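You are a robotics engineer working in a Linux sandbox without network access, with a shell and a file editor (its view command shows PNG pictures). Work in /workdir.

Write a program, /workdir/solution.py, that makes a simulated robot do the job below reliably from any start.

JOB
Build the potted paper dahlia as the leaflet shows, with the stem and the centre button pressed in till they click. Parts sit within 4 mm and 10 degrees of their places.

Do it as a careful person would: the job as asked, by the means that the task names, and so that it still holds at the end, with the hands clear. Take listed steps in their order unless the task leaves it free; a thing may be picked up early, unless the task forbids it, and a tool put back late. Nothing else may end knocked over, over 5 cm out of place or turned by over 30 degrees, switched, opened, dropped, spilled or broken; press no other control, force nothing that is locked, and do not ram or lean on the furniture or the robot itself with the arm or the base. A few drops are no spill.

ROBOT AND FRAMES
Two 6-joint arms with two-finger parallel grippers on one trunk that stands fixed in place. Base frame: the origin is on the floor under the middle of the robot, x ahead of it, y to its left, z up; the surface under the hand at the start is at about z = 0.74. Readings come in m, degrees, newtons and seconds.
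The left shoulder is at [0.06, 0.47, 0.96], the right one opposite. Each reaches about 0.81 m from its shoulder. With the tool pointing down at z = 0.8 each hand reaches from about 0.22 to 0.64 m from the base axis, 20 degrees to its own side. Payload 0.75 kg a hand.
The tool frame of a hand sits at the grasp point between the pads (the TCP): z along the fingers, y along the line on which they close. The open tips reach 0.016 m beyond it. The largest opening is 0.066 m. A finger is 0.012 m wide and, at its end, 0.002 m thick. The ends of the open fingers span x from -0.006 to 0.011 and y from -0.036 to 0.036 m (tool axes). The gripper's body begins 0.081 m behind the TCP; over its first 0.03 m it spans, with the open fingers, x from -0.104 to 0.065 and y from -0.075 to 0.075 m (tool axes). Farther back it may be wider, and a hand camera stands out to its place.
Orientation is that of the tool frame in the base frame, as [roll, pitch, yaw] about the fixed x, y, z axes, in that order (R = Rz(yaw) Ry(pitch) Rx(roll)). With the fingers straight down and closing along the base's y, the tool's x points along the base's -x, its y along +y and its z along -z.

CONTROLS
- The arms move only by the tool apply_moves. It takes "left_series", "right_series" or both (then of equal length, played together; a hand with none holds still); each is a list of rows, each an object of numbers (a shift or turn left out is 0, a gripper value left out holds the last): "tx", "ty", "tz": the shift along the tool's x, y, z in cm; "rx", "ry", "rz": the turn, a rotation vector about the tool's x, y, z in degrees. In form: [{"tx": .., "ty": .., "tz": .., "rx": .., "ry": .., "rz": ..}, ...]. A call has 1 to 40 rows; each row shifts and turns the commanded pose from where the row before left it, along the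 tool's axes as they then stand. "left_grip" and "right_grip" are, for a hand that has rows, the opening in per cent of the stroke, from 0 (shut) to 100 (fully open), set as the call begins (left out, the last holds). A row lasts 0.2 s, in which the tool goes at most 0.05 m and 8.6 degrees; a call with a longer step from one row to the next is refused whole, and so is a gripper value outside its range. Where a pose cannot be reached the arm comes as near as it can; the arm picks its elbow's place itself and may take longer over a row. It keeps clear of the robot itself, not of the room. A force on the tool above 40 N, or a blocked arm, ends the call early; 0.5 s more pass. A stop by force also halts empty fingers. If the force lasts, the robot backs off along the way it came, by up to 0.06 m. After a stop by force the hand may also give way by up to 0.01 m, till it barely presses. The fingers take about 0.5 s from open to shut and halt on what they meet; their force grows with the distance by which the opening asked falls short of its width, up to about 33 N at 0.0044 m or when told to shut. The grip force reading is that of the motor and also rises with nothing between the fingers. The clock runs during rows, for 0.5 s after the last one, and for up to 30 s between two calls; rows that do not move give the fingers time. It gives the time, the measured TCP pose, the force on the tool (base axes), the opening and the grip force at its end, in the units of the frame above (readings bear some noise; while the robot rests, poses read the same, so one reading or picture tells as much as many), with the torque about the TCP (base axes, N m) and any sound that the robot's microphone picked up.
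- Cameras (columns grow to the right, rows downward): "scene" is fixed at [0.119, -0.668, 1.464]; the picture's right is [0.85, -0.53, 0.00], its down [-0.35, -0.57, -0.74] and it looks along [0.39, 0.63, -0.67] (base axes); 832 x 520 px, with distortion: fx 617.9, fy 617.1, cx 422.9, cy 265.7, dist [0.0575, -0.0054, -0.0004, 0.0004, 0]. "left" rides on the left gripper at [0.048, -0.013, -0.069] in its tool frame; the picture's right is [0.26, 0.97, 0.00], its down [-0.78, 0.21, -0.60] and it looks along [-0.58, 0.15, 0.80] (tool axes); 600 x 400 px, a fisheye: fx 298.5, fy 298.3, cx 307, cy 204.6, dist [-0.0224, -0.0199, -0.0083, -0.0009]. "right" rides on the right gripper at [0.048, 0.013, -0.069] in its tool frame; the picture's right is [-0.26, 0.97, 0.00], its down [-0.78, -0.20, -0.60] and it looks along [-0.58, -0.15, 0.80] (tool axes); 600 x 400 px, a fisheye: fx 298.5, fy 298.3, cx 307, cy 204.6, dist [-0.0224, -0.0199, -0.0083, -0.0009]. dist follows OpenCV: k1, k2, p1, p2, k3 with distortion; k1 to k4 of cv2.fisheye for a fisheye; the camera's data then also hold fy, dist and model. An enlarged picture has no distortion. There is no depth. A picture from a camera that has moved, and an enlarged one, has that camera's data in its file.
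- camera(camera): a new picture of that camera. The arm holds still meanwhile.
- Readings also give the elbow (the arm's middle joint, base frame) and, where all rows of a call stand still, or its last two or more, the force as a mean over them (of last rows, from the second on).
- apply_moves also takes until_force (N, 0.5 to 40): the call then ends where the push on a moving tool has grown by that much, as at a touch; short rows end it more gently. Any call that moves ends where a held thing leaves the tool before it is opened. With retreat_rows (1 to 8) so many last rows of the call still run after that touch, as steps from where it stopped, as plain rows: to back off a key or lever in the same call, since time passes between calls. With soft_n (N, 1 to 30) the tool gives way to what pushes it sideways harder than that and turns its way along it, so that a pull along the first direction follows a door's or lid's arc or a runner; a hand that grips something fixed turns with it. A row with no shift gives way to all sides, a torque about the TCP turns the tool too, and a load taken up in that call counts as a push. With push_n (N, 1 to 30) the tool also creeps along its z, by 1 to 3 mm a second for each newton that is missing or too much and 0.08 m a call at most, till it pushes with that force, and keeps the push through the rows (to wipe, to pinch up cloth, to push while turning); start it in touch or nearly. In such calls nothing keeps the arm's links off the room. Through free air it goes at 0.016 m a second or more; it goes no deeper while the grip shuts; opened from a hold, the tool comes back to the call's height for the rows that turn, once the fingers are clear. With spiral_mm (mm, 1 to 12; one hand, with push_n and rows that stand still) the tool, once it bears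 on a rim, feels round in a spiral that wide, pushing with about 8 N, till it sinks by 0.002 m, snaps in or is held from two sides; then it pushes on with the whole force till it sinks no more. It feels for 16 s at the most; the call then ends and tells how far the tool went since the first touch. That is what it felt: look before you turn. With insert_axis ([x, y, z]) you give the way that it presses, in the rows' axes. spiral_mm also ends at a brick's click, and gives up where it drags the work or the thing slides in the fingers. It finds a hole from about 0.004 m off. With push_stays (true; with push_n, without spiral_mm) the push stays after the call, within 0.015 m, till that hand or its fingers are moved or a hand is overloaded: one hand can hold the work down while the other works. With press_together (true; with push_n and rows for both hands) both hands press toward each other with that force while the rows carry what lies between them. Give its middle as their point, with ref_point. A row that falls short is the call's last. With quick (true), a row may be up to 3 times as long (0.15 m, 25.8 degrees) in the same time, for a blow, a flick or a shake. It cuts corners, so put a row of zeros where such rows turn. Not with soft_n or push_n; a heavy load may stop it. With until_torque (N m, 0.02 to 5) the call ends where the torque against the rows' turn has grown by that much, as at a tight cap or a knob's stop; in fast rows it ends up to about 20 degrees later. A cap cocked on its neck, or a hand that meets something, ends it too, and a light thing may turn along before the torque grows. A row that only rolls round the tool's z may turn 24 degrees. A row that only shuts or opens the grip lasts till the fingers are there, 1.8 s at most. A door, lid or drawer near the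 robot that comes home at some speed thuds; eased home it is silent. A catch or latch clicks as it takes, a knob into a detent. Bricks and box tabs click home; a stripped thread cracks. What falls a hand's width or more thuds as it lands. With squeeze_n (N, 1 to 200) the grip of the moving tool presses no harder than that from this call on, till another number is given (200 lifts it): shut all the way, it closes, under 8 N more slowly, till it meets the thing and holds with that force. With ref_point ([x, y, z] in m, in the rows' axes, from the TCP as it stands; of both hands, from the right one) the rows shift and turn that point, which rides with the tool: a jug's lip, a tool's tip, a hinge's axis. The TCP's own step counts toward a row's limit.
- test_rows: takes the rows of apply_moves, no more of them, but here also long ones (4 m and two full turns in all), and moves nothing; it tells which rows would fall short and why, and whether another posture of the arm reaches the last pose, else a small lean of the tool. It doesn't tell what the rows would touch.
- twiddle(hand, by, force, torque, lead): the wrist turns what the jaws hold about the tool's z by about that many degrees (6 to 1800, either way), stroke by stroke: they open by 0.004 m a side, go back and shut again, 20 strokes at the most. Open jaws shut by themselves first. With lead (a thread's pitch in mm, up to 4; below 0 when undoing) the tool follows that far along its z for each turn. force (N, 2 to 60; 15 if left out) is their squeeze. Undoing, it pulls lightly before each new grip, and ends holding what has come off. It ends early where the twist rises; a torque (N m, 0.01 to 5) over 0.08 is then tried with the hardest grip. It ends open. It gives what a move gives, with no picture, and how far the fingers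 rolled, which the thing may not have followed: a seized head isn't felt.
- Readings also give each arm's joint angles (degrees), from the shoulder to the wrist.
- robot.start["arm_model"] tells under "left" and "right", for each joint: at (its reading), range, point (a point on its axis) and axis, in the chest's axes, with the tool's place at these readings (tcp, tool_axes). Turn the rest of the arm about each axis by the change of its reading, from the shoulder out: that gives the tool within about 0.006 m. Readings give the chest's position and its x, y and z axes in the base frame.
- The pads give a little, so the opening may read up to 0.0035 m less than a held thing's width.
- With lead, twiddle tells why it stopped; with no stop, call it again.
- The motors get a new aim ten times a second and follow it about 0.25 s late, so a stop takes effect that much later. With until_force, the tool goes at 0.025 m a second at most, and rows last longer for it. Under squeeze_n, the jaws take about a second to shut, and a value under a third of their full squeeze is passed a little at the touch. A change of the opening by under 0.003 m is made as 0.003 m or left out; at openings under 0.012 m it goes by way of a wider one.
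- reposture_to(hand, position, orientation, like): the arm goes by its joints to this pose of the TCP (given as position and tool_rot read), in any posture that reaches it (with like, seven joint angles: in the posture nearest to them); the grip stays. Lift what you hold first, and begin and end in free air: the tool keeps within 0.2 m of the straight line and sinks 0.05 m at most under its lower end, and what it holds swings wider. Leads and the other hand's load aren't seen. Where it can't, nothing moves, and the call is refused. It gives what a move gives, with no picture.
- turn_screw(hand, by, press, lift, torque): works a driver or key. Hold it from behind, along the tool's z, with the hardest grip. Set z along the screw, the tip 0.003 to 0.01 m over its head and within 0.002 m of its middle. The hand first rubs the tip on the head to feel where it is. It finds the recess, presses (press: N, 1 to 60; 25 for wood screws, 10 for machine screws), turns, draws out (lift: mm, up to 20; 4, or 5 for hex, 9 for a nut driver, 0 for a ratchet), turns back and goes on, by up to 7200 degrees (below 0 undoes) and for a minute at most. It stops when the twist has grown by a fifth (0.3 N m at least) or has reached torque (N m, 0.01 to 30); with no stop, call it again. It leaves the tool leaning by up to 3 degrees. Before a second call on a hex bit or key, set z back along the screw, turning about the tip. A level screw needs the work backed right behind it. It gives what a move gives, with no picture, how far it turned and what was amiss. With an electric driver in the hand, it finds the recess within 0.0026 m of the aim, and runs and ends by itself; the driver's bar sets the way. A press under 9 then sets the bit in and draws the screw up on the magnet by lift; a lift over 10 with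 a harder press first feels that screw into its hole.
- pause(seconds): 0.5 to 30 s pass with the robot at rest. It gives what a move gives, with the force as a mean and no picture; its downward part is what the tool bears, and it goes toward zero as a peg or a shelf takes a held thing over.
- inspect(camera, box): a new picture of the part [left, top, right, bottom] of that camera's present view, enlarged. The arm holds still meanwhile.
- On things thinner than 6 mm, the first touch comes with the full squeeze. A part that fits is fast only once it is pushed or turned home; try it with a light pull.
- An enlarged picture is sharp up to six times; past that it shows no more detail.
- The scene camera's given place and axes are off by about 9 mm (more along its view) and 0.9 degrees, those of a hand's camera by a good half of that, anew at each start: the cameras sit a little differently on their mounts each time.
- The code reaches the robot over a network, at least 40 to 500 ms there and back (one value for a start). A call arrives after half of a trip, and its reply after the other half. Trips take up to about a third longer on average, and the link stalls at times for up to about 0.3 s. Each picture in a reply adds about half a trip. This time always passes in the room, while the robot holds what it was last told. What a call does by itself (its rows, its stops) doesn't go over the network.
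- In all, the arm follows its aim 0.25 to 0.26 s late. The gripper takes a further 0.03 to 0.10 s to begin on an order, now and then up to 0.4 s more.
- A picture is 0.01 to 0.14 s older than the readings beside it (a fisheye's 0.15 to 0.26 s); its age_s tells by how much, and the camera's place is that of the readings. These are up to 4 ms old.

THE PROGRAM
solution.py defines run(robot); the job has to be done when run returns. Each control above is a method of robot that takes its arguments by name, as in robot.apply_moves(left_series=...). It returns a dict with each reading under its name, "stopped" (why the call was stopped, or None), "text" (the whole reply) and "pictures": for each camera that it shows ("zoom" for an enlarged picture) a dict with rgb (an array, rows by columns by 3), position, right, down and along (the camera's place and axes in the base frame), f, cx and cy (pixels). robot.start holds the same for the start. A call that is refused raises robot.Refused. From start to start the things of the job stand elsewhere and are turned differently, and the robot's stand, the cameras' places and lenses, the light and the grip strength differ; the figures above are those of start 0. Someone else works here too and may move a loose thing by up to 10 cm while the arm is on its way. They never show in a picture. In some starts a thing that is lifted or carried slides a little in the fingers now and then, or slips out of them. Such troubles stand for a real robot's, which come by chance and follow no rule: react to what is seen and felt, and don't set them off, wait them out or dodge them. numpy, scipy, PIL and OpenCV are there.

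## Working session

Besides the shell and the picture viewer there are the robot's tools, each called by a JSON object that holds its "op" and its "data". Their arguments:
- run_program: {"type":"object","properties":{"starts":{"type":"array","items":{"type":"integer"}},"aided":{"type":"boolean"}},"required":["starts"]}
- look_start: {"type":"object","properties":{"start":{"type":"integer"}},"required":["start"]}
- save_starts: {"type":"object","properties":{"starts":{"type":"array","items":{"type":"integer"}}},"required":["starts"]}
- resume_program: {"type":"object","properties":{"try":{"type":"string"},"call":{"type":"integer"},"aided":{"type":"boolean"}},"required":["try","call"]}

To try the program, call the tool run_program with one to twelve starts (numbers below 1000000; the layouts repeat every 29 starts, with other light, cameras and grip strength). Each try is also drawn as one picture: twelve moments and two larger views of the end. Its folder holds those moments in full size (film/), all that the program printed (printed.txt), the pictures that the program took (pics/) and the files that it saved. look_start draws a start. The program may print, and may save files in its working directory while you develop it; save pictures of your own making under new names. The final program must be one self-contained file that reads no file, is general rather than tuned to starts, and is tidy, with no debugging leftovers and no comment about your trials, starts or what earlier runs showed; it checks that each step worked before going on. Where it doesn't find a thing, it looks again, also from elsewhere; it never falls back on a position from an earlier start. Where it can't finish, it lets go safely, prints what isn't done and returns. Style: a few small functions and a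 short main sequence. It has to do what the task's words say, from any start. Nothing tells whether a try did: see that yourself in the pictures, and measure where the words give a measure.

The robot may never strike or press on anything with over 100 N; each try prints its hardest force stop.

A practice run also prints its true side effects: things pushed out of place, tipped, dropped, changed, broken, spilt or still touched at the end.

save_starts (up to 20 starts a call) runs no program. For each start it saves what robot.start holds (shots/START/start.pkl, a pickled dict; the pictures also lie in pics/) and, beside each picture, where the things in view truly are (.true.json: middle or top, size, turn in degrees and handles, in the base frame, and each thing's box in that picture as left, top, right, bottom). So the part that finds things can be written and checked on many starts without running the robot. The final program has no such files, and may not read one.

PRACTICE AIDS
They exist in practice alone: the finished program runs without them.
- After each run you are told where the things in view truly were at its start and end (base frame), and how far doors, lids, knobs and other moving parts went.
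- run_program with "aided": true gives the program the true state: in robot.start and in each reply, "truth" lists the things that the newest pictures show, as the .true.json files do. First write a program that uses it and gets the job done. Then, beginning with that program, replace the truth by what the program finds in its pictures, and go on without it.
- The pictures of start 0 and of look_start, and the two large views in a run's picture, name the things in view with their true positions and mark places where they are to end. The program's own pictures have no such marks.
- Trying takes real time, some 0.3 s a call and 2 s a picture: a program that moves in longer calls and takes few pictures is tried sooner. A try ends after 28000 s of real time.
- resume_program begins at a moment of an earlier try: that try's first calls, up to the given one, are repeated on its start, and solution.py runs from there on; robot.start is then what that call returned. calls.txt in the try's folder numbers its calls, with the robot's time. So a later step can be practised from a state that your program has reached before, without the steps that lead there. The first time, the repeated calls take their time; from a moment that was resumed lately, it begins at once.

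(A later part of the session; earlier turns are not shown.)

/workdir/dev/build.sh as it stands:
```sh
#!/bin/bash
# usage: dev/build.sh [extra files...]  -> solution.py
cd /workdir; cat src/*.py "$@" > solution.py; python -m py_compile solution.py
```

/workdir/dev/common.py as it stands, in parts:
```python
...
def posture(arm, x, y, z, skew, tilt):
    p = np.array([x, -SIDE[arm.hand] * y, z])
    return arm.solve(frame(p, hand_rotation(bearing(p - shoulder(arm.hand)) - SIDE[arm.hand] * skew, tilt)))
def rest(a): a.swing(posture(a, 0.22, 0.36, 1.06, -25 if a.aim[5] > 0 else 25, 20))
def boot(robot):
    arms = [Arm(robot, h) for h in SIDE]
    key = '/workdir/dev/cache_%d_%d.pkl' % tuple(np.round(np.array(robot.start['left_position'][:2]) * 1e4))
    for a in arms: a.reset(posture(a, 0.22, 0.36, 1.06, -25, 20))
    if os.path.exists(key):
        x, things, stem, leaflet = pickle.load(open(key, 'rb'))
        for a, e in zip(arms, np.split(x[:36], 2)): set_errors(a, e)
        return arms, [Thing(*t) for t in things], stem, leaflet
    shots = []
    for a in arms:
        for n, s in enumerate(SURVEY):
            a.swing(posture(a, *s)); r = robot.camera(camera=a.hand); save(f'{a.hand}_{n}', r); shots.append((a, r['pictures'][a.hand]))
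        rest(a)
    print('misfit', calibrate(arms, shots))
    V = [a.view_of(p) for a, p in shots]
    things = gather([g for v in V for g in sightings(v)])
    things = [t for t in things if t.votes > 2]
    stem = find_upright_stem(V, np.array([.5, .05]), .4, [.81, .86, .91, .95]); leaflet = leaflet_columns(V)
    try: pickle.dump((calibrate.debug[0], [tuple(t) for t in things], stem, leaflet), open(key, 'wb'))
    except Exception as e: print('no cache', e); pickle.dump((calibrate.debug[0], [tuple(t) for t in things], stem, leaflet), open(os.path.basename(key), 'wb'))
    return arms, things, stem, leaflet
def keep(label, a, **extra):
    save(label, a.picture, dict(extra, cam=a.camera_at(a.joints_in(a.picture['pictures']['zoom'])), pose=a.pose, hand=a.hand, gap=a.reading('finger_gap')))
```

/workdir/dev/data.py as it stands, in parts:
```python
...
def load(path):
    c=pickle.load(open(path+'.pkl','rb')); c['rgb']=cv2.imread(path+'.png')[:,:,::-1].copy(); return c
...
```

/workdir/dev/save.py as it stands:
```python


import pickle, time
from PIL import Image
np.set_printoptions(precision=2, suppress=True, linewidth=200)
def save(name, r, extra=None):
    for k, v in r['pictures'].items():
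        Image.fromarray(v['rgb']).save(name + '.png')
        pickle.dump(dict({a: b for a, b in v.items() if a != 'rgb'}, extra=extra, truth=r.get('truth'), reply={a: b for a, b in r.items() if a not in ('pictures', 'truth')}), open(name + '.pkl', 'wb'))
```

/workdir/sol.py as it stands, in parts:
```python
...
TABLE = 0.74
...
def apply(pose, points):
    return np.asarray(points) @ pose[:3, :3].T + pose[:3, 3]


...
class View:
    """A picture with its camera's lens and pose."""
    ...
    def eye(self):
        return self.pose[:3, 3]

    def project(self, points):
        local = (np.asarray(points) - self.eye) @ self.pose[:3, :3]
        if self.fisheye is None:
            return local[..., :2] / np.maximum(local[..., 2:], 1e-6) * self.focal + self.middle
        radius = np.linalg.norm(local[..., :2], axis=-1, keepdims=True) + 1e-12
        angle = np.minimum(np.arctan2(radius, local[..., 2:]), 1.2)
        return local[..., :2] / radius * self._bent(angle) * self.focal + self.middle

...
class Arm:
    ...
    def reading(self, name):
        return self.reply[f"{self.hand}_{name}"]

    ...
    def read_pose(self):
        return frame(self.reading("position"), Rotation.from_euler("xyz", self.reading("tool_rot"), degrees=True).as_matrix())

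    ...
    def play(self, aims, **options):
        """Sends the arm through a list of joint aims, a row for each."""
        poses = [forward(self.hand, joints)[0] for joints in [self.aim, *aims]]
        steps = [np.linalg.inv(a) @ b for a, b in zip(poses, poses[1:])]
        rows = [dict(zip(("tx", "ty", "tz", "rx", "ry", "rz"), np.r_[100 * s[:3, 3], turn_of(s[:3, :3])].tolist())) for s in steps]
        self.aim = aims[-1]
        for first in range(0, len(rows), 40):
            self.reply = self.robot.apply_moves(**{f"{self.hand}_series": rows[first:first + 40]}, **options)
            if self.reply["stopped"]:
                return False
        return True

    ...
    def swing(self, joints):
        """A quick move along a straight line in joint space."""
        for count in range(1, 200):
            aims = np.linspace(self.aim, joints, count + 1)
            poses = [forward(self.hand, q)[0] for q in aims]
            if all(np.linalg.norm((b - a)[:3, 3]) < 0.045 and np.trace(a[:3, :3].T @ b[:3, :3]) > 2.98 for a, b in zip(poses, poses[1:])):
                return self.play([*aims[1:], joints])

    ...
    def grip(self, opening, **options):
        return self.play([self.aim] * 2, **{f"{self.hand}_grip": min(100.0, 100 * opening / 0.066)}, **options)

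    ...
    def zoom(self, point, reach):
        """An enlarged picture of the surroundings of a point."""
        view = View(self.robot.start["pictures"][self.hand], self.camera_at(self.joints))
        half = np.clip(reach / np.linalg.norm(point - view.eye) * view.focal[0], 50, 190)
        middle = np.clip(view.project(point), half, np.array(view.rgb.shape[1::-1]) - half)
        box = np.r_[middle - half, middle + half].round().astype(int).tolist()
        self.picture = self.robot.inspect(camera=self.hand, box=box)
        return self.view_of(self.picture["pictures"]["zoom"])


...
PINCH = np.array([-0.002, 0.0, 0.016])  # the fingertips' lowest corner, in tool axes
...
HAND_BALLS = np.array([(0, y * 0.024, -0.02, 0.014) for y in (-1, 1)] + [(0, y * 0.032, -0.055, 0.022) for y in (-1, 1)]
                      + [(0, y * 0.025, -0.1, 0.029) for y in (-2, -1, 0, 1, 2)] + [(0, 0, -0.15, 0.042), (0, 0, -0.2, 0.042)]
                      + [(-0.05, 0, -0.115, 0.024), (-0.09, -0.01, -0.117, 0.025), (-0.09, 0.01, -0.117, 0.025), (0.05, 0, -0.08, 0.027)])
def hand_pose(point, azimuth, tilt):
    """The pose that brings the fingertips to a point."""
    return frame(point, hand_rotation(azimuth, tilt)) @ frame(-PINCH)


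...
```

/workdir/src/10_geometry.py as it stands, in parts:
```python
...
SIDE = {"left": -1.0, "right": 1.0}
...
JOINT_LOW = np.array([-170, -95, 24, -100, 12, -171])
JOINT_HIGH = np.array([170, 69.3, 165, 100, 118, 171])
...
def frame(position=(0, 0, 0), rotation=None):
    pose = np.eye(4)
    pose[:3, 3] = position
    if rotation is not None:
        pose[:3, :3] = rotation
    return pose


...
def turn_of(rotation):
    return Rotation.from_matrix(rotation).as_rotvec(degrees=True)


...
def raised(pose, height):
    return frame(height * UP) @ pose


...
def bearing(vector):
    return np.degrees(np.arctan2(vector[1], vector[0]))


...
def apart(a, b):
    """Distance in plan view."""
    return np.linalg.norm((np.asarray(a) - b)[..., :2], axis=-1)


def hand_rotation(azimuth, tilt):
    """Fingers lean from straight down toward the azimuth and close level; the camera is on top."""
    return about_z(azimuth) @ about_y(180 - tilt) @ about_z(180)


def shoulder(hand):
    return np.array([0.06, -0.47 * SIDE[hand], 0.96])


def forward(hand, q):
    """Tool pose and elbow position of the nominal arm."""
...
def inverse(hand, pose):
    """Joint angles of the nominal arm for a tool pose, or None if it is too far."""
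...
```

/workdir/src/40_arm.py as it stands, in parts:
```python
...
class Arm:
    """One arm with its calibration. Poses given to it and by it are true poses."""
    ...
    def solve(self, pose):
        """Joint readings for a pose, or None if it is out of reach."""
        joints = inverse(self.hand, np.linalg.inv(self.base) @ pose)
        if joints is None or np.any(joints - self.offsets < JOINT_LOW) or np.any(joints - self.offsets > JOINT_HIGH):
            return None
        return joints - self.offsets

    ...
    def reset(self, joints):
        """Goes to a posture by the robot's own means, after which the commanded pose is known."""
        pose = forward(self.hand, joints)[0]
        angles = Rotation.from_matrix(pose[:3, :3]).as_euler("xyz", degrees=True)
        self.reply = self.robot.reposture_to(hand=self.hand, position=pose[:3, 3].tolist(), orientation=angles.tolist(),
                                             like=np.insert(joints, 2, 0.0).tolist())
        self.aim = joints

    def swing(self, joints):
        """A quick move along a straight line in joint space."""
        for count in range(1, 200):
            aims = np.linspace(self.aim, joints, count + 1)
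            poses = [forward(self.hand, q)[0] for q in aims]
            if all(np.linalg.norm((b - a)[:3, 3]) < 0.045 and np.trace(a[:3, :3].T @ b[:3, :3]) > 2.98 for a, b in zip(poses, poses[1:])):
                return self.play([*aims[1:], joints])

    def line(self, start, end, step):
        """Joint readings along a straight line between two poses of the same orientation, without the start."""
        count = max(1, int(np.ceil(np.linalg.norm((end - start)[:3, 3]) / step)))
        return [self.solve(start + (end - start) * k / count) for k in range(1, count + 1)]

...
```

```bash
cd /workdir && cat $(ls -d runs/*_start0 | tail -1)/out.txt
```

```text
first [ 0.21 -0.74 -0.47 -0.5   0.14  0.37] [-0.26 -0.74  9.41] [0.63 0.66 0.45]
zero [ 0.23 -0.75 -0.39 -0.55  0.04  0.48] [-0.26 -0.74  9.11] [0.69 0.65 0.37]
zero [ 0.21 -0.66 -0.52 -0.53  0.22  0.47] [-0.26 -0.74  8.91] [0.59 0.55 0.37]
zero [ 0.21 -0.69 -0.45 -0.52  0.18  0.44] [-0.36 -0.64  8.71] [0.59 0.55 0.37]
zero [ 0.21 -0.68 -0.4  -0.51  0.13  0.42] [-0.36 -0.64  8.41] [0.59 0.55 0.37]
zero [ 0.19 -0.7  -0.35 -0.49  0.11  0.38] [-0.36 -0.44  8.31] [0.59 0.55 0.37]
zero [ 0.19 -0.69 -0.3  -0.47  0.06  0.36] [-0.36 -0.44  8.01] [0.59 0.55 0.37]
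zero [ 0.2  -0.64 -0.38 -0.53  0.18  0.49] [-0.46 -0.44  7.81] [0.54 0.45 0.29]
updown [ 0.18 -0.64 -0.46 -0.44  0.19  0.28] [-0.26 -0.64  8.41] [0.53 0.55 0.45]
updown [ 0.14 -0.69 -0.53 -0.52  0.13  0.41] [ 0.44 -0.44  9.31] [0.69 0.65 0.37]
updown [ 0.13 -0.67 -0.55 -0.52  0.14  0.4 ] [ 0.54 -0.44  9.31] [0.69 0.65 0.37]
updown [ 0.12 -0.64 -0.66 -0.53  0.21  0.43] [ 0.74 -0.54  9.61] [0.69 0.65 0.37]
updown [ 0.11 -0.64 -0.58 -0.51  0.15  0.38] [ 0.74 -0.44  9.21] [0.69 0.65 0.37]
updown [ 0.1  -0.61 -0.65 -0.51  0.2   0.39] [ 0.94 -0.44  9.41] [0.69 0.65 0.37]
updown [ 0.08 -0.53 -0.8  -0.5   0.4   0.38] [ 0.94 -0.44  9.31] [0.59 0.55 0.37]
back123 [-0.15 -0.42 -1.13 -0.6   0.85  0.31] [2.44 1.06 9.81] [0.59 0.35 0.37]
back123 [-0.21 -0.3  -1.42 -0.37  0.79  0.18] [ 3.54  0.16 10.91] [0.59 0.65 0.37]
back123 [-0.28 -0.23 -1.5  -0.58  1.05  0.25] [ 3.84  1.16 10.21] [0.59 0.35 0.37]
back123 [-0.27 -0.34 -1.2  -0.48  0.65  0.31] [3.84 1.06 9.91] [0.7  0.55 0.2 ]
back123 [-0.31 -0.23 -1.44 -0.06  0.96 -0.35] [ 3.34  0.26 10.51] [0.32 0.65 0.62]
back123 [-0.23 -0.05 -1.84 -0.67  1.3   0.31] [ 4.04  0.46 10.41] [0.53 0.25 0.46]
back123 [-0.36 -0.31 -1.26 -0.33  0.65 -0.18] [ 4.44  1.26 10.21] [0.68 0.66 0.54]
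back [-0.31  0.02 -1.78 -0.45  1.31 -0.02] [4.14 0.66 9.51] [0.38 0.25 0.54]
back [-0.2  -0.09 -1.64 -0.44  1.03  0.07] [ 3.64 -0.14 10.11] [0.48 0.45 0.54]
back [-0.31  0.02 -1.85 -0.39  1.17 -0.19] [ 4.64  0.16 10.31] [0.47 0.46 0.7 ]
back [-0.31 -0.06 -1.8  -0.45  1.16 -0.06] [ 4.54  0.46 10.71] [0.52 0.46 0.62]
back [-0.4   0.02 -1.66 -0.39  1.09 -0.16] [4.94 1.06 9.11] [0.48 0.35 0.54]
back [-0.32  0.2  -2.17 -0.66  1.53 -0.  ] [ 5.14  0.46 10.01] [0.47 0.16 0.71]
back [-0.45  0.13 -2.24 -0.51  1.66 -0.07] [ 5.54  1.06 11.11] [0.42 0.25 0.62]
zero [-0.44  0.18 -2.19 -0.57  1.63 -0.06] [ 5.54  1.16 10.21] [0.42 0.15 0.62]
zero [-0.43  0.17 -2.12 -0.56  1.57 -0.08] [5.44 1.16 9.91] [0.42 0.15 0.62]
zero [-0.47  0.22 -2.15 -0.44  1.64 -0.18] [5.44 1.16 9.71] [0.32 0.15 0.62]
zero [-0.44  0.2  -2.1  -0.45  1.6  -0.16] [5.24 1.06 9.61] [0.32 0.15 0.62]
zero [-0.43  0.19 -2.05 -0.44  1.56 -0.17] [5.14 1.06 9.41] [0.32 0.15 0.62]
zero [-0.43  0.21 -2.04 -0.44  1.53 -0.18] [5.14 0.96 9.21] [0.32 0.15 0.62]
zero [-0.4   0.24 -2.1  -0.54  1.62 -0.08] [5.04 0.96 9.11] [0.32 0.05 0.62]
reset [-0.22 -0.66 -0.57 -0.17  0.26  0.07] [2.14 1.26 9.51] [0.6  0.75 0.2 ]
reset [-0.15 -0.73 -0.36 -0.49  0.15  0.53] [1.84 1.86 8.61] [ 0.77  0.55 -0.04]
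reset [-0.06 -0.73 -0.21 -0.39  0.05  0.33] [0.94 1.26 7.81] [0.66 0.55 0.12]
reset [-0.09 -0.57 -0.79 -0.47  0.46  0.32] [1.84 0.76 9.61] [0.64 0.55 0.29]
```

```bash
cd /workdir && cat > dev/e12.py <<'E'
def rows_of(a, aims):
    poses = [forward(a.hand, j)[0] for j in [a.aim, *aims]]
    steps = [np.linalg.inv(x) @ y for x, y in zip(poses, poses[1:])]
    return [dict(zip(("tx", "ty", "tz", "rx", "ry", "rz"), np.r_[100 * s[:3, 3], turn_of(s[:3, :3])].tolist())) for s in steps]
def run(robot):
    arms = [Arm(robot, h) for h in SIDE]; log = []; rng = np.random.default_rng(0)
    for a in arms: a.reset(posture(a, 0.22, 0.36, 1.06, -25, 20))
    for a in arms:
        for sg in (-1, 1):
            a.swing(posture(a, .3, .25, 1.04, sg * 30, 25)); a.reset(a.aim); n = 0
            while n < (110 if a.hand == 'left' else 25):
                p = np.array([rng.uniform(.17, .37), -SIDE[a.hand] * rng.uniform(-.1, .52), .744]); sk = sg * rng.uniform(10, 90); tilt = rng.choice([0, 8, 15, 25, 35, 35])
                P = hand_pose(p, bearing(p - shoulder(a.hand)) - SIDE[a.hand] * sk, tilt)
                L = [a.solve(raised(P, .27)), a.solve(raised(P, .15))] + a.line(raised(P, .15), P, 0.005001)
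                if any(l is None for l in L): continue
                r = robot.test_rows(**{a.hand + '_series': rows_of(a, L)}); log.append((a.hand, P, sk, tilt, r['text'])); n += 1
        rest(a)
    pickle.dump(log, open('log.pkl', 'wb')); print(r.keys())
E
dev/build.sh dev/save.py dev/common.py dev/e12.py
```

```text
(no output)
```

{"op": "run_program", "data": {"starts": [0]}}

```text
start 0: the program ran to its end; ended at 72 s after 282 calls; force stops 0; side effects: none; picture: runs/014_start0/film.png
truly, at the start (base frame, m): weighted clay pot middle [0.351, -0.052, 0.765], turned -2.0 degrees; felt soil disc middle [0.247, -0.132, 0.745], turned 86.0 degrees; stem sleeve middle [0.457, 0.013, 0.75], turned -96.0 degrees; large leaf pair middle [0.528, 0.186, 0.746], turned 98.0 degrees; stem sleeve middle [0.548, -0.19, 0.75], turned 26.0 degrees; small leaf pair middle [0.447, -0.303, 0.746], turned -60.0 degrees; stem sleeve middle [0.431, 0.137, 0.75], turned 134.0 degrees; star calyx middle [0.284, 0.098, 0.746], turned -65.0 degrees; crimson petal ring middle [0.257, 0.244, 0.745], turned 74.0 degrees; dark pink petal ring middle [0.595, -0.333, 0.746], turned -95.0 degrees; rose pink petal ring middle [0.242, -0.28, 0.748], turned -51.0 degrees; coral petal ring middle [0.43, 0.212, 0.749], turned -1.0 degrees; peach petal ring middle [0.472, -0.137, 0.749], turned 12.0 degrees; cream petal ring middle [0.376, 0.116, 0.749], turned -10.0 degrees; stamen ring middle [0.255, -0.017, 0.745], turned -139.0 degrees; flower stem middle [0.529, 0.032, 0.858], turned 12.0 degrees
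truly, at the end (base frame, m): weighted clay pot middle [0.351, -0.052, 0.765], turned -2.0 degrees; felt soil disc middle [0.247, -0.132, 0.745], turned 86.0 degrees; stem sleeve middle [0.457, 0.013, 0.75], turned -96.0 degrees; large leaf pair middle [0.528, 0.186, 0.746], turned 98.0 degrees; stem sleeve middle [0.548, -0.19, 0.75], turned 26.0 degrees; small leaf pair middle [0.447, -0.303, 0.746], turned -60.0 degrees; stem sleeve middle [0.431, 0.137, 0.75], turned 134.0 degrees; star calyx middle [0.284, 0.098, 0.746], turned -65.0 degrees; crimson petal ring middle [0.257, 0.244, 0.745], turned 74.0 degrees; dark pink petal ring middle [0.595, -0.333, 0.746], turned -95.0 degrees; rose pink petal ring middle [0.242, -0.28, 0.748], turned -51.0 degrees; coral petal ring middle [0.43, 0.212, 0.749], turned -1.0 degrees; peach petal ring middle [0.472, -0.137, 0.749], turned 12.0 degrees; cream petal ring middle [0.376, 0.116, 0.749], turned -10.0 degrees; stamen ring middle [0.255, -0.017, 0.745], turned -139.0 degrees; flower stem middle [0.529, 0.032, 0.858], turned 12.0 degrees
dict_keys(['stopped', 'text', 'every row is in reach', 'pictures'])
```

```bash
cd /workdir && cat src/*.py > sol.py && cat > dev/t8.py <<'E'
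from data import *
from sol import *
import re,collections
np.set_printoptions(precision=3,suppress=True,linewidth=200)
log=pickle.load(open('runs/014_start0/log.pkl','rb')); D=[]; why=collections.Counter()
for h,P,sk,tilt,t in log:
    m=re.search(r'\(row (\d+): ([^;]*); short by ([\d.]+)',t)
    if m: why[m[2]]+=1; lim=0.15-0.005*(int(m[1])-2)+0.0025 if int(m[1])>2 else 0.2
    else: lim=0
    D.append((h,P,sk,tilt,lim))
print(why,len(D))
def gap(P,x0,z0):
    c=apply(P,HAND_BALLS[:,:3]); return np.min(np.hypot(np.maximum(c[:,0]-x0,0),np.maximum(c[:,2]-z0,0))-HAND_BALLS[:,3])
best=[]
for x0 in np.arange(.14,.21,.004):
    for z0 in np.arange(.78,.86,.004):
        g=np.array([gap(raised(P,l),x0,z0) for h,P,sk,t,l in D]); L=np.array([d[4] for d in D]); ok=np.array([abs(d[1][1,3])<.33 for d in D])
        e=np.where(L>0,g,np.minimum(g,0))[ok]; best.append((np.mean(abs(e)),x0,z0))
_,x0,z0=min(best); print(min(best))
rows=[]
for h,P,sk,t,l in D:
    g=gap(P,x0,z0)
    if (l>0)!=(g<0) or (l>0 and g>-.004): rows.append((h[0],apply(P,PINCH)[:2],round(sk),int(t),round(l,3),round(g,3),round(gap(raised(P,l),x0,z0),3)))
for r in rows: print(*r)
E
python dev/t8.py
```

```text
Counter({"the arm would meet the robot's body": 116}) 270
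(np.float64(0.0038294138260236443), np.float64(0.17600000000000005), np.float64(0.8440000000000001))
l [0.251 0.023] -17 0 0.003 0.001 0.002
l [0.251 0.464] -13 0 0.048 0.008 0.049
l [0.188 0.145] -80 35 0.092 -0.003 0.014
l [0.255 0.264] -20 8 0.003 0.002 0.003
l [0.197 0.094] -67 35 0.092 0.005 0.016
l [ 0.208 -0.058] -72 25 0.027 0.001 0.016
l [0.242 0.258] -52 8 0.003 -0.004 -0.002
l [0.241 0.295] -64 25 0.003 0.004 0.004
l [0.256 0.218] 26 8 0 -0.006 -0.006
l [0.219 0.4  ] 46 0 0.027 0.002 0.011
l [0.233 0.134] 50 8 0 -0.006 -0.006
l [0.222 0.053] 72 8 0 -0.006 -0.006
l [0.321 0.207] 78 25 0.012 -0.001 -0.001
l [0.256 0.252] 38 8 0 -0.006 -0.006
l [0.228 0.39 ] 32 0 0.042 0.007 0.03
r [ 0.243 -0.433] -47 0 0.003 0.001 0.002
r [ 0.227 -0.376] -11 0 0.052 -0.003 0.018
r [ 0.269 -0.122] 77 8 0 -0.006 -0.006
r [0.32  0.069] 32 25 0.012 -0.001 -0.001
r [ 0.245 -0.331] 35 8 0 -0.006 -0.006
```

```bash
cd /workdir && cat > src/40_arm.py <<'E'


# ---------------------------------------------------------------- the arms

PINCH = np.array([-0.002, 0.0, 0.016])  # the fingertips' lowest corner, in tool axes
FULL_OPENING = 0.066
# Friction keeps a joint behind its aim: usual readings less aims after a rising and a falling move.
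LAG_RISING = np.array([-0.1, 0.3, 0.1, -0.2, -0.1, -0.2])
LAG_FALLING = np.array([0.1, 1.6, 1.0, 0.2, 0.3, 0.2])
FRICTION_BAND = np.array([0.8, 2.2, 1.5, 0.9, 1.0, 0.8])


class Arm:
    """One arm with its calibration. Its poses are true poses of the tool's axes at the pinch point."""

    def __init__(self, robot, hand):
        self.robot, self.hand = robot, hand
        self.offsets, self.base, self.mount = np.zeros(6), np.eye(4), np.eye(4)
        self.reply = robot.start
        self.aim, self.lag = self.joints, LAG_RISING
        self.camera = np.linalg.inv(self.read_pose) @ View(robot.start["pictures"][hand]).pose

    def reading(self, name):
        return self.reply[f"{self.hand}_{name}"]

    @property
    def read_pose(self):
        return frame(self.reading("position"), Rotation.from_euler("xyz", self.reading("tool_rot"), degrees=True).as_matrix())

    @property
    def joints(self):
        return inverse(self.hand, self.read_pose)

    @property
    def pose(self):
        return self.pose_at(self.joints)

    def pose_at(self, joints):
        return self.base @ forward(self.hand, joints + self.offsets)[0] @ frame(PINCH)

    def camera_at(self, joints):
        return self.pose_at(joints) @ frame(-PINCH) @ self.mount @ self.camera

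    def solve(self, pose, slack=0.0):
        """Joint readings for a pose; None if it is out of reach or within the slack of a joint's end."""
        joints = inverse(self.hand, np.linalg.inv(self.base) @ pose @ frame(-PINCH))
        if joints is None:
            return None
        joints = joints - self.offsets
        return joints if np.all((joints > JOINT_LOW + slack) & (joints < JOINT_HIGH - slack)) else None

    def line(self, start, end, step):
        """Joint readings along a straight line between two poses that are turned alike, without the start."""
        count = max(1, int(np.ceil(np.linalg.norm((end - start)[:3, 3]) / step - 0.01)))
        return [self.solve(start + (end - start) * k / count) for k in range(1, count + 1)]

    def rows(self, aims):
        poses = [forward(self.hand, joints)[0] for joints in [self.aim, *aims]]
        steps = [np.linalg.inv(a) @ b for a, b in zip(poses, poses[1:])]
        return [dict(zip(("tx", "ty", "tz", "rx", "ry", "rz"), np.r_[100 * s[:3, 3], turn_of(s[:3, :3])].tolist())) for s in steps]

    def play(self, aims, **options):
        """Sends the arm through joint aims, a row for each; False if it was stopped."""
        rows, self.aim = self.rows(aims), aims[-1]
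        for first in range(0, len(rows), 40):
            self.reply = self.robot.apply_moves(**{f"{self.hand}_series": rows[first:first + 40]}, **options)
            if self.reply["stopped"]:
                return False
        return True

    def reset(self, joints):
        """Goes to a posture by the robot's own means, after which the commanded pose is known again."""
        pose = forward(self.hand, joints)[0]
        angles = Rotation.from_matrix(pose[:3, :3]).as_euler("xyz", degrees=True)
        self.reply = self.robot.reposture_to(hand=self.hand, position=pose[:3, 3].tolist(), orientation=angles.tolist(),
                                             like=np.insert(joints, 2, 0.0).tolist())
        self.aim, self.lag = joints, LAG_RISING

    def swing(self, joints):
        """A quick move along a straight line in joint space."""
        for count in range(1, 200):
            aims = np.linspace(self.aim, joints, count + 1)
            poses = [forward(self.hand, q)[0] for q in aims]
            if all(np.linalg.norm((b - a)[:3, 3]) < 0.045 and np.trace(a[:3, :3].T @ b[:3, :3]) > 2.98 for a, b in zip(poses, poses[1:])):
                return self.play([*aims[1:], joints])

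    def slide(self, start, end, step, **options):
        return self.play([joints - self.lag for joints in self.line(start, end, step)], **options)

    def settle(self, pose, tolerance=0.0006, run_up=0.012):
        """Comes down on a pose until it is met. Each joint arrives from the same side every time, so its lag repeats."""
        goal, high = self.solve(pose), self.solve(raised(pose, run_up))
        rising = goal - high > -0.02
        if self.lag is LAG_RISING:
            self.lag = np.where(rising, LAG_RISING, LAG_FALLING)
        path = [high - np.where(rising, 1, -1) * FRICTION_BAND] * 2 + [high, *self.line(raised(pose, run_up), pose, 0.003), goal]
        for gain in (1.0, 1.0, 0.7, 0.7, 0.5, 0.5, 0.5):
            self.play([joints - self.lag for joints in path])
            miss = (self.pose - pose)[:3, 3]
            print("   settle", miss * 1000, turn_of(self.pose[:3, :3] @ pose[:3, :3].T))
            if np.linalg.norm(miss * (1, 1, 0.6)) < tolerance:
                break
            self.lag = self.lag + gain * (self.solve(frame(0.1 * miss) @ pose) - goal) / 0.1

    def grip(self, opening, **options):
        return self.play([self.aim] * 2, **{f"{self.hand}_grip": min(100.0, 100 * opening / FULL_OPENING)}, **options)

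    def joints_in(self, picture):
        return inverse(self.hand, View(picture).pose @ np.linalg.inv(self.camera))

    def view_of(self, picture):
        return View(picture, self.camera_at(self.joints_in(picture)))

    def look(self):
        return self.view_of(self.robot.camera(camera=self.hand)["pictures"][self.hand])

    def zoom(self, point, reach):
        """An enlarged picture of the surroundings of a point."""
        view = View(self.robot.start["pictures"][self.hand], self.camera_at(self.joints))
        half = np.clip(reach / np.linalg.norm(point - view.eye) * view.focal[0], 50, 190)
        middle = np.clip(view.project(point), half, np.array(view.rgb.shape[1::-1]) - half)
        box = np.r_[middle - half, middle + half].round().astype(int).tolist()
        self.picture = self.robot.inspect(camera=self.hand, box=box)
        return self.view_of(self.picture["pictures"]["zoom"])
E
cat > src/60_plan.py <<'E'


# ---------------------------------------------------------------- room for the hand

TRAVEL = 1.025
# the hand as balls (x, y, z, radius) in tool axes: fingers, body, wrist and the two cameras
HAND_BALLS = np.array([(0, y * 0.024, -0.02, 0.014) for y in (-1, 1)] + [(0, y * 0.032, -0.055, 0.022) for y in (-1, 1)]
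                      + [(0, y * 0.025, -0.1, 0.029) for y in (-2, -1, 0, 1, 2)] + [(0, 0, -0.15, 0.042), (0, 0, -0.2, 0.042)]
                      + [(-0.05, 0, -0.115, 0.024), (-0.09, -0.01, -0.117, 0.025), (-0.09, 0.01, -0.117, 0.025), (0.05, 0, -0.08, 0.027)])
DECK_FRONT, DECK_TOP = 0.181, 0.836  # the robot's own deck, which it keeps clear of
SKEWS = [sign * skew for skew in range(8, 93, 3) for sign in (1, -1)]
Stance = namedtuple("Stance", "cost arm azimuth tilt")


def clearance(arm, joints, columns):
    """How far hand and forearm stay from upright columns (x, y, radius, top) when they come down to a posture."""
    read, elbow = forward(arm.hand, joints)
    balls = apply(read, HAND_BALLS[:, :3])
    if np.any(np.hypot(np.maximum(balls[:, 0] - DECK_FRONT, 0), np.maximum(balls[:, 2] - DECK_TOP, 0)) < HAND_BALLS[:, 3]):
        return -1.0
    points = apply(arm.pose_at(joints), HAND_BALLS[:, :3] - PINCH)
    points = np.vstack([points, np.linspace(points[10], elbow, 7)[1:]])
    beside = np.maximum(apart(points[:, None], columns[:, :3]) - columns[:, 2], 0)
    above = np.maximum(points[:, 2:] - columns[:, 3], 0)
    return np.min(np.hypot(beside, above) - np.r_[HAND_BALLS[:, 3], [0.042] * 6][:, None])


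def stances(arms, point, tilts, columns):
    """The ways in which a hand can come straight down to a point, best first."""
    found = []
    for arm, tilt, skew in product(arms, tilts, SKEWS):
        azimuth = bearing(point - shoulder(arm.hand)) + skew
        pose = frame(point, hand_rotation(azimuth, tilt))
        low, high = arm.solve(pose, SLACK), arm.solve(raised(pose, TRAVEL - point[2]), SLACK)
        room = -1.0 if low is None or high is None else clearance(arm, low, columns)
        if room > 0.008:
            cramped = max(0, 0.03 - room) * 60 + max(0, 45 - min(low[2], high[2])) / 25 + max(0, 35 - min(low[4], high[4])) / 20
            found.append(Stance(cramped + abs(abs(skew) - 25) / 80 + abs(tilt - 31) / 15, arm, azimuth, tilt))
    return sorted(found, key=lambda stance: stance.cost)
E
python - <<'E'
p='/workdir/src/10_geometry.py'; s=open(p).read()
import re
s=re.sub(r'JOINT_LOW = .*\nJOINT_HIGH = .*\n','JOINT_LOW = np.array([-175, -104, 14, -175, 2, -175])\nJOINT_HIGH = np.array([175, 71, 178, 175, 126, 175])\nSLACK = np.array([5, 1.7, 10, 70, 10, 4])  # what a plan leaves free of these ranges\n',s)
open(p,'w').write(s)
p='/workdir/dev/common.py'; s=open(p).read()
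s=s.replace('- SIDE[arm.hand] * skew, tilt)))','- SIDE[arm.hand] * skew, tilt)) @ frame(PINCH))')
s+='''
def go_high(a, pose):
    q = a.solve(raised(pose, TRAVEL - pose[2, 3])) - (LAG_RISING + LAG_FALLING) / 2
    if q[5] * a.aim[5] < 0:
        rest(a); a.swing(posture(a, 0.22, 0.36, 1.06, -25 if q[5] > 0 else 25, 20))
    a.swing(q); a.reset(q)
    return raised(pose, TRAVEL - pose[2, 3])
'''
open(p,'w').write(s)
E
cat > dev/e9.py <<'E'
GR = {'felt disc': (0.054, 0.003, 0.011), 'sleeve': (0.014, 0.009, 0.02), 'button': (0.016, 0.008, 0.018), 'stamen ring': (0.022, 0.002, 0.010)}
def run(robot):
    arms, things, stem, leaflet = boot(robot)
    pot = [t for t in things if t.name == 'pot'][0].position
    cols = np.vstack([leaflet, [*stem[1][:2], 0.008, 0.97], [*stem[0][:2], 0.04, 0.775], [*pot[:2], 0.045, 0.79]])
    jobs = []; f = open('out.txt', 'w')
    for k, t in enumerate(things):
        if t.name == 'pot': continue
        hub, gh, top = GR.get(t.name, (0.016, 0.004, 0.010))
        p = np.r_[t.position[:2], TABLE + gh]
        st = stances(arms, p, (30, 35, 25, 40, 15, 6, 44), cols)
        if st: jobs.append((st[0], k, t, hub, top, frame(p, hand_rotation(st[0].azimuth, st[0].tilt))))
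        else: print('no way', t.name, file=f)
    for a in arms:
        for st, k, t, hub, top, P in jobs:
            if st.arm is not a: continue
            n = '%02d_%s' % (k, t.name.split()[0]); print(n, a.hand, a.reply['time'])
            topp = np.r_[t.position[:2], TABLE + top]
            high = go_high(a, P); hover = raised(P, TABLE + 0.03 - P[2, 3])
            a.grip(hub + 0.009)
            a.slide(high, raised(hover, 0.012), 0.04); a.settle(hover)
            a.zoom(topp, 0.03 if hub < .03 else .04); keep(n + '_a', a, point=topp, name=t.name)
            a.slide(hover, P, 0.004); o = [n, a.hand[0], st.tilt, 'down', (a.pose - P)[:3, 3] * 1000, a.reading('ft_force'), a.reply['stopped']]
            a.zoom(topp, 0.03 if hub < .03 else .04); keep(n + '_b', a, point=topp, name=t.name)
            a.grip(0, squeeze_n=8); o += ['shut', a.reading('finger_gap'), a.reading('grasp_force'), (a.pose - P)[:3, 3] * 1000]; G = a.pose
            a.slide(P, raised(P, 0.06), 0.015); o += ['up', a.reading('finger_gap'), a.reply['stopped']]
            held = apply(a.pose @ np.linalg.inv(G), topp)
            a.zoom(held, 0.015 if hub < .03 else .035); keep(n + '_c', a, point=held, name=t.name)
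            a.zoom(held, 0.07); keep(n + '_d', a, point=held, name=t.name)
            a.slide(raised(P, 0.06), raised(P, 0.012), 0.02); a.slide(raised(P, 0.012), raised(P, 0.0005), 0.004)
            a.grip(hub + 0.009); a.slide(P, high, 0.04); print(*o, file=f, flush=True)
        rest(a)
    print('\n' * 30)
E
dev/build.sh dev/save.py dev/common.py dev/e9.py
```

```text
(no output)
```

{"op": "run_program", "data": {"starts": [0,5]}}

```text
start 0: the program ran to its end; ended at 500 s after 306 calls; force stops 0; side effects: none; picture: runs/015_start0/film.png
truly, at the start (base frame, m): weighted clay pot middle [0.351, -0.052, 0.765], turned -2.0 degrees; felt soil disc middle [0.247, -0.132, 0.745], turned 86.0 degrees; stem sleeve middle [0.457, 0.013, 0.75], turned -96.0 degrees; large leaf pair middle [0.528, 0.186, 0.746], turned 98.0 degrees; stem sleeve middle [0.548, -0.19, 0.75], turned 26.0 degrees; small leaf pair middle [0.447, -0.303, 0.746], turned -60.0 degrees; stem sleeve middle [0.431, 0.137, 0.75], turned 134.0 degrees; star calyx middle [0.284, 0.098, 0.746], turned -65.0 degrees; crimson petal ring middle [0.257, 0.244, 0.745], turned 74.0 degrees; dark pink petal ring middle [0.595, -0.333, 0.746], turned -95.0 degrees; rose pink petal ring middle [0.242, -0.28, 0.748], turned -51.0 degrees; coral petal ring middle [0.43, 0.212, 0.749], turned -1.0 degrees; peach petal ring middle [0.472, -0.137, 0.749], turned 12.0 degrees; cream petal ring middle [0.376, 0.116, 0.749], turned -10.0 degrees; stamen ring middle [0.255, -0.017, 0.745], turned -139.0 degrees; flower stem middle [0.529, 0.032, 0.858], turned 12.0 degrees
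truly, at the end (base frame, m): weighted clay pot middle [0.351, -0.052, 0.765], turned -2.0 degrees; felt soil disc middle [0.244, -0.133, 0.745], turned 87.0 degrees; stem sleeve middle [0.457, 0.015, 0.75], turned -91.0 degrees; large leaf pair middle [0.527, 0.185, 0.746], turned 98.0 degrees; stem sleeve middle [0.546, -0.189, 0.75], turned 26.0 degrees; small leaf pair middle [0.447, -0.303, 0.746], turned -61.0 degrees; stem sleeve middle [0.432, 0.137, 0.75], turned 134.0 degrees; star calyx middle [0.285, 0.099, 0.746], turned -64.0 degrees; crimson petal ring middle [0.257, 0.243, 0.745], turned 74.0 degrees; dark pink petal ring middle [0.592, -0.331, 0.746], turned -100.0 degrees; rose pink petal ring middle [0.244, -0.281, 0.748], turned -44.0 degrees; coral petal ring middle [0.429, 0.212, 0.749], turned -4.0 degrees; peach petal ring middle [0.47, -0.136, 0.749], turned 16.0 degrees; cream petal ring middle [0.374, 0.116, 0.749], turned -21.0 degrees; stamen ring middle [0.255, -0.018, 0.745], turned -138.0 degrees; flower stem middle [0.529, 0.032, 0.858], turned 12.0 degrees
-1.28] [ 0.31 -0.26 -0.21]
   settle [0.67 0.62 1.46] [ 0.03 -0.46 -0.11]
   settle [ 0.21 -0.73 -0.15] [ 0.05 -0.54 -0.05]
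   settle [-1.06  0.4  -1.09] [ 0.32 -0.34 -0.15]
   settle [ 0.56 -0.71  1.27] [-0.07 -0.47 -0.31]
   settle [-1.89  0.98 -0.19] [ 0.3  -0.17  0.05]
09_large left 213.8
   settle [1.19 0.09 0.29] [ 0.05 -0.31 -0.15]
   settle [-0.19  0.14  0.27] [ 0.14 -0.27  0.15]
11_crimson left 237.3
   settle [ 2.64 -1.07  1.88] [-0.25 -0.48  0.15]
   settle [ 0.19  0.36 -1.29] [-0.1  -0.44 -0.11]
   settle [0.12 0.32 0.13] [-0.23 -0.48  0.04]
13_cream left 263.3
   settle [-0.17 -1.59  0.66] [-0.39  0.13  0.04]
   settle [ 0.74  0.72 -0.56] [-0.04  0.05  0.04]
   settle [0.04 0.28 0.15] [-0.21  0.04  0.04]
05_sleeve right 3.9
   settle [-1.36  0.05 -0.9 ] [-0.08  0.15 -0.1 ]
   settle [2.21 0.5  0.82] [ 0.05 -0.07  0.1 ]
   settle [ 0.21 -0.28  0.73] [ 0.17 -0.3   0.3 ]
06_felt right 329.9
   settle [1.5  0.24 0.52] [ 0.16 -0.32 -0.3 ]
   settle [0.1  0.61 0.21] [ 0.12 -0.44  0.25]
   settle [-1.62 -0.57  0.13] [ 0.23 -0.06  0.2 ]
   settle [0.94 0.17 0.23] [ 0.37 -0.28  0.15]
   settle [-0.84  0.08 -0.39] [ 0.03 -0.3   0.25]
   settle [-0.43 -0.83  0.5 ] [-0.1  -0.28  0.  ]
   settle [0.53 0.42 0.71] [ 0.12 -0.44 -0.05]
10_rose right 365.9
   settle [2.18 0.52 0.77] [ 0.32 -0.56  0.22]
   settle [-0.54 -1.1   0.46] [ 0.23 -0.61  0.13]
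   settle [ 0.6   0.73 -0.05] [ 0.1  -0.58  0.17]
   settle [-1.5  -0.72 -0.74] [-0.18 -0.25  0.23]
   settle [1.79 0.25 0.55] [ 0.07 -0.51  0.12]
   settle [-0.13 -0.   -0.05] [-0.1  -0.4   0.03]
12_small right 401.0
   settle [-0.64 -0.83 -0.19] [-0.29  0.07  0.12]
   settle [0.7  0.66 0.93] [ 0.09 -0.07  0.17]
   settle [0.97 1.05 0.64] [ 0.13 -0.42  0.27]
   settle [-0.11  1.01  0.03] [ 0.02 -0.49  0.12]
   settle [ 0.35 -0.41  0.32] [-0.15 -0.29  0.12]
14_peach right 431.6
   settle [-1.17 -0.13 -1.74] [-0.26  0.28  0.31]
   settle [-1.07 -0.49  0.35] [-0.17  0.19  0.46]
   settle [3.05 0.1  0.87] [-0.18  0.01 -0.04]
   settle [ 1.47 -0.2   0.48] [-0.09 -0.08 -0.09]
   settle [ 0.28 -0.02  0.27] [-0.21 -0.24  0.21]
15_dark right 461.8
   settle [-0.08 -1.21 -0.02] [-0.21  0.03 -0.01]
   settle [ 0.1   1.21 -0.7 ] [-0.05 -0.27  0.19]
   settle [-0.55  0.63 -0.54] [-0.15  0.3   0.34]
   settle [ 1.42 -0.78  1.21] [ 0.03 -0.33 -0.11]
   settle [ 1.49 -0.47  0.7 ] [-0.   -0.2   0.04]
   settle [ 0.79 -0.65  0.7 ] [ 0.08 -0.25  0.04]
   settle [ 0.26 -0.06 -0.4 ] [ 0.04 -0.13  0.09]

start 5: the program ran to its end; ended at 568 s after 310 calls; force stops 0; side effects: none; picture: runs/015_start5/film.png
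truly, at the start (base frame, m): weighted clay pot middle [0.341, 0.105, 0.765], turned -173.0 degrees; felt soil disc middle [0.323, -0.006, 0.745], turned -92.0 degrees; stem sleeve middle [0.469, -0.093, 0.75], turned 84.0 degrees; large leaf pair middle [0.584, 0.219, 0.746], turned -101.0 degrees; stem sleeve middle [0.437, 0.134, 0.75], turned 104.0 degrees; small leaf pair middle [0.419, -0.222, 0.746], turned -91.0 degrees; stem sleeve middle [0.456, -0.056, 0.75], turned -106.0 degrees; star calyx middle [0.251, 0.149, 0.746], turned -178.0 degrees; crimson petal ring middle [0.319, 0.284, 0.745], turned -8.0 degrees; dark pink petal ring middle [0.551, -0.22, 0.746], turned -44.0 degrees; rose pink petal ring middle [0.29, -0.117, 0.748], turned -59.0 degrees; coral petal ring middle [0.488, 0.288, 0.749], turned -179.0 degrees; peach petal ring middle [0.585, -0.055, 0.749], turned 100.0 degrees; cream petal ring middle [0.485, 0.003, 0.749], turned -1.0 degrees; stamen ring middle [0.426, 0.09, 0.745], turned -169.0 degrees; flower stem middle [0.569, 0.046, 0.858], turned 9.0 degrees
truly, at the end (base frame, m): weighted clay pot middle [0.286, 0.071, 0.765], turned -173.0 degrees; felt soil disc middle [0.322, -0.006, 0.745], turned -93.0 degrees; stem sleeve middle [0.467, -0.093, 0.75], turned 83.0 degrees; large leaf pair middle [0.584, 0.218, 0.746], turned -102.0 degrees; stem sleeve middle [0.437, 0.133, 0.75], turned 102.0 degrees; small leaf pair middle [0.418, -0.22, 0.746], turned -91.0 degrees; stem sleeve middle [0.456, -0.057, 0.75], turned -105.0 degrees; star calyx middle [0.251, 0.148, 0.746], turned 178.0 degrees; crimson petal ring middle [0.317, 0.284, 0.745], turned -8.0 degrees; dark pink petal ring middle [0.549, -0.219, 0.746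], turned -40.0 degrees; rose pink petal ring middle [0.289, -0.117, 0.748], turned -58.0 degrees; coral petal ring middle [0.488, 0.288, 0.749], turned -174.0 degrees; peach petal ring middle [0.585, -0.057, 0.749], turned 89.0 degrees; cream petal ring middle [0.487, 0.005, 0.749], turned 7.0 degrees; stamen ring middle [0.426, 0.09, 0.745], turned -170.0 degrees; flower stem middle [0.569, 0.046, 0.858], turned 9.0 degrees
-1.7   1.99] [ 0.09 -0.16 -0.21]
   settle [-1.23 -1.02  0.54] [-0.37 -0.23 -0.29]
   settle [ 0.29  0.69 -0.27] [-0.45 -0.25 -0.14]
   settle [0.01 0.65 0.54] [-0.13 -0.09  0.07]
   settle [-0.51 -0.45 -0.76] [-0.29 -0.22  0.15]
   settle [-0.69  0.51 -0.26] [-0.12 -0.18  0.15]
13_crimson left 189.0
   settle [ 2.04 -0.61  0.93] [ 0.01 -0.41  0.12]
   settle [-0.1   0.45  0.03] [ 0.11 -0.33 -0.04]
14_coral left 226.4
   settle [ 0.51 -1.44  1.24] [-0.3  -0.13 -0.15]
   settle [ 0.3   0.77 -1.11] [-0.47 -0.19 -0.07]
   settle [-0.29 -0.12  0.52] [-0.23 -0.08 -0.11]
00_sleeve right 4.2
   settle [ 0.45  0.05 -0.42] [ 0.01 -0.   -0.16]
03_felt right 301.2
   settle [-0.2   0.23  0.22] [-0.15 -0.24  0.11]
04_sleeve right 337.5
   settle [ 0.42 -0.71 -0.94] [ 0.22  0.07 -0.03]
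   settle [-1.1   0.84 -0.46] [-0.04  0.18  0.22]
   settle [0.81 0.05 1.16] [ 0.14  0.07 -0.18]
   settle [ 0.19 -0.81 -0.84] [-0.12  0.18 -0.03]
   settle [0.58 0.27 0.83] [0.14 0.18 0.02]
   settle [-0.23  0.92  0.78] [-0.04 -0.03 -0.08]
   settle [-0.11  0.56 -0.06] [ 0.14  0.17 -0.08]
08_rose right 389.2
   settle [ 1.42 -0.01  0.57] [-0.   -0.3  -0.11]
   settle [-1.04 -1.35 -1.57] [ 0.04 -0.1  -0.21]
   settle [0.31 2.43 1.57] [ 0.18 -0.22 -0.11]
   settle [-0.1  -0.07  0.53] [ 0.36 -0.34 -0.01]
09_small right 431.2
   settle [ 0.64 -0.59  0.17] [ 0.04 -0.09  0.11]
   settle [ 0.39 -0.53  0.08] [ 0.14 -0.18 -0.14]
   settle [-0.47  0.78 -0.22] [ 0.14 -0.27 -0.19]
   settle [1.   0.45 1.06] [ 0.13 -0.18 -0.14]
   settle [-0.95 -1.07  0.06] [-0.06 -0.43  0.01]
   settle [-1.19  0.41 -1.24] [-0.06 -0.35  0.16]
   settle [-0.5   0.19 -0.05] [-0.07 -0.34  0.26]
10_cream right 467.9
   settle [-0.49  0.34 -0.38] [-0.11 -0.22  0.33]
   settle [ 1.34  0.25 -0.73] [ 0.23 -0.17 -0.15]
   settle [ 0.99 -0.05  1.22] [-0.01  0.08 -0.04]
   settle [ 0.5  -0.06  0.82] [-0.06 -0.07  0.14]
   settle [-1.29  0.07 -0.6 ] [-0.27 -0.08  0.18]
   settle [-0.75  0.49  0.7 ] [-0.23 -0.27  0.27]
   settle [ 0.06 -0.61  0.81] [-0.26 -0.34  0.31]
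12_dark right 505.2
   settle [-0.34  0.67 -0.32] [ 0.14 -0.26  0.01]
   settle [-0.21  0.68 -0.19] [-0.31  0.01  0.15]
   settle [-0.38 -1.95 -1.25] [-0.24 -0.11  0.  ]
   settle [0.16 0.36 0.58] [ 0.11 -0.34  0.25]
15_peach right 534.5
   settle [-0.37  1.49 -1.38] [-0.31  0.13  0.13]
   settle [ 0.87 -1.13  0.37] [-0.16 -0.03 -0.03]
   settle [ 0.18 -0.59 -0.01] [-0.07 -0.08 -0.02]
   settle [ 0.03  0.34 -0.26] [-0.22  0.08  0.14]
```

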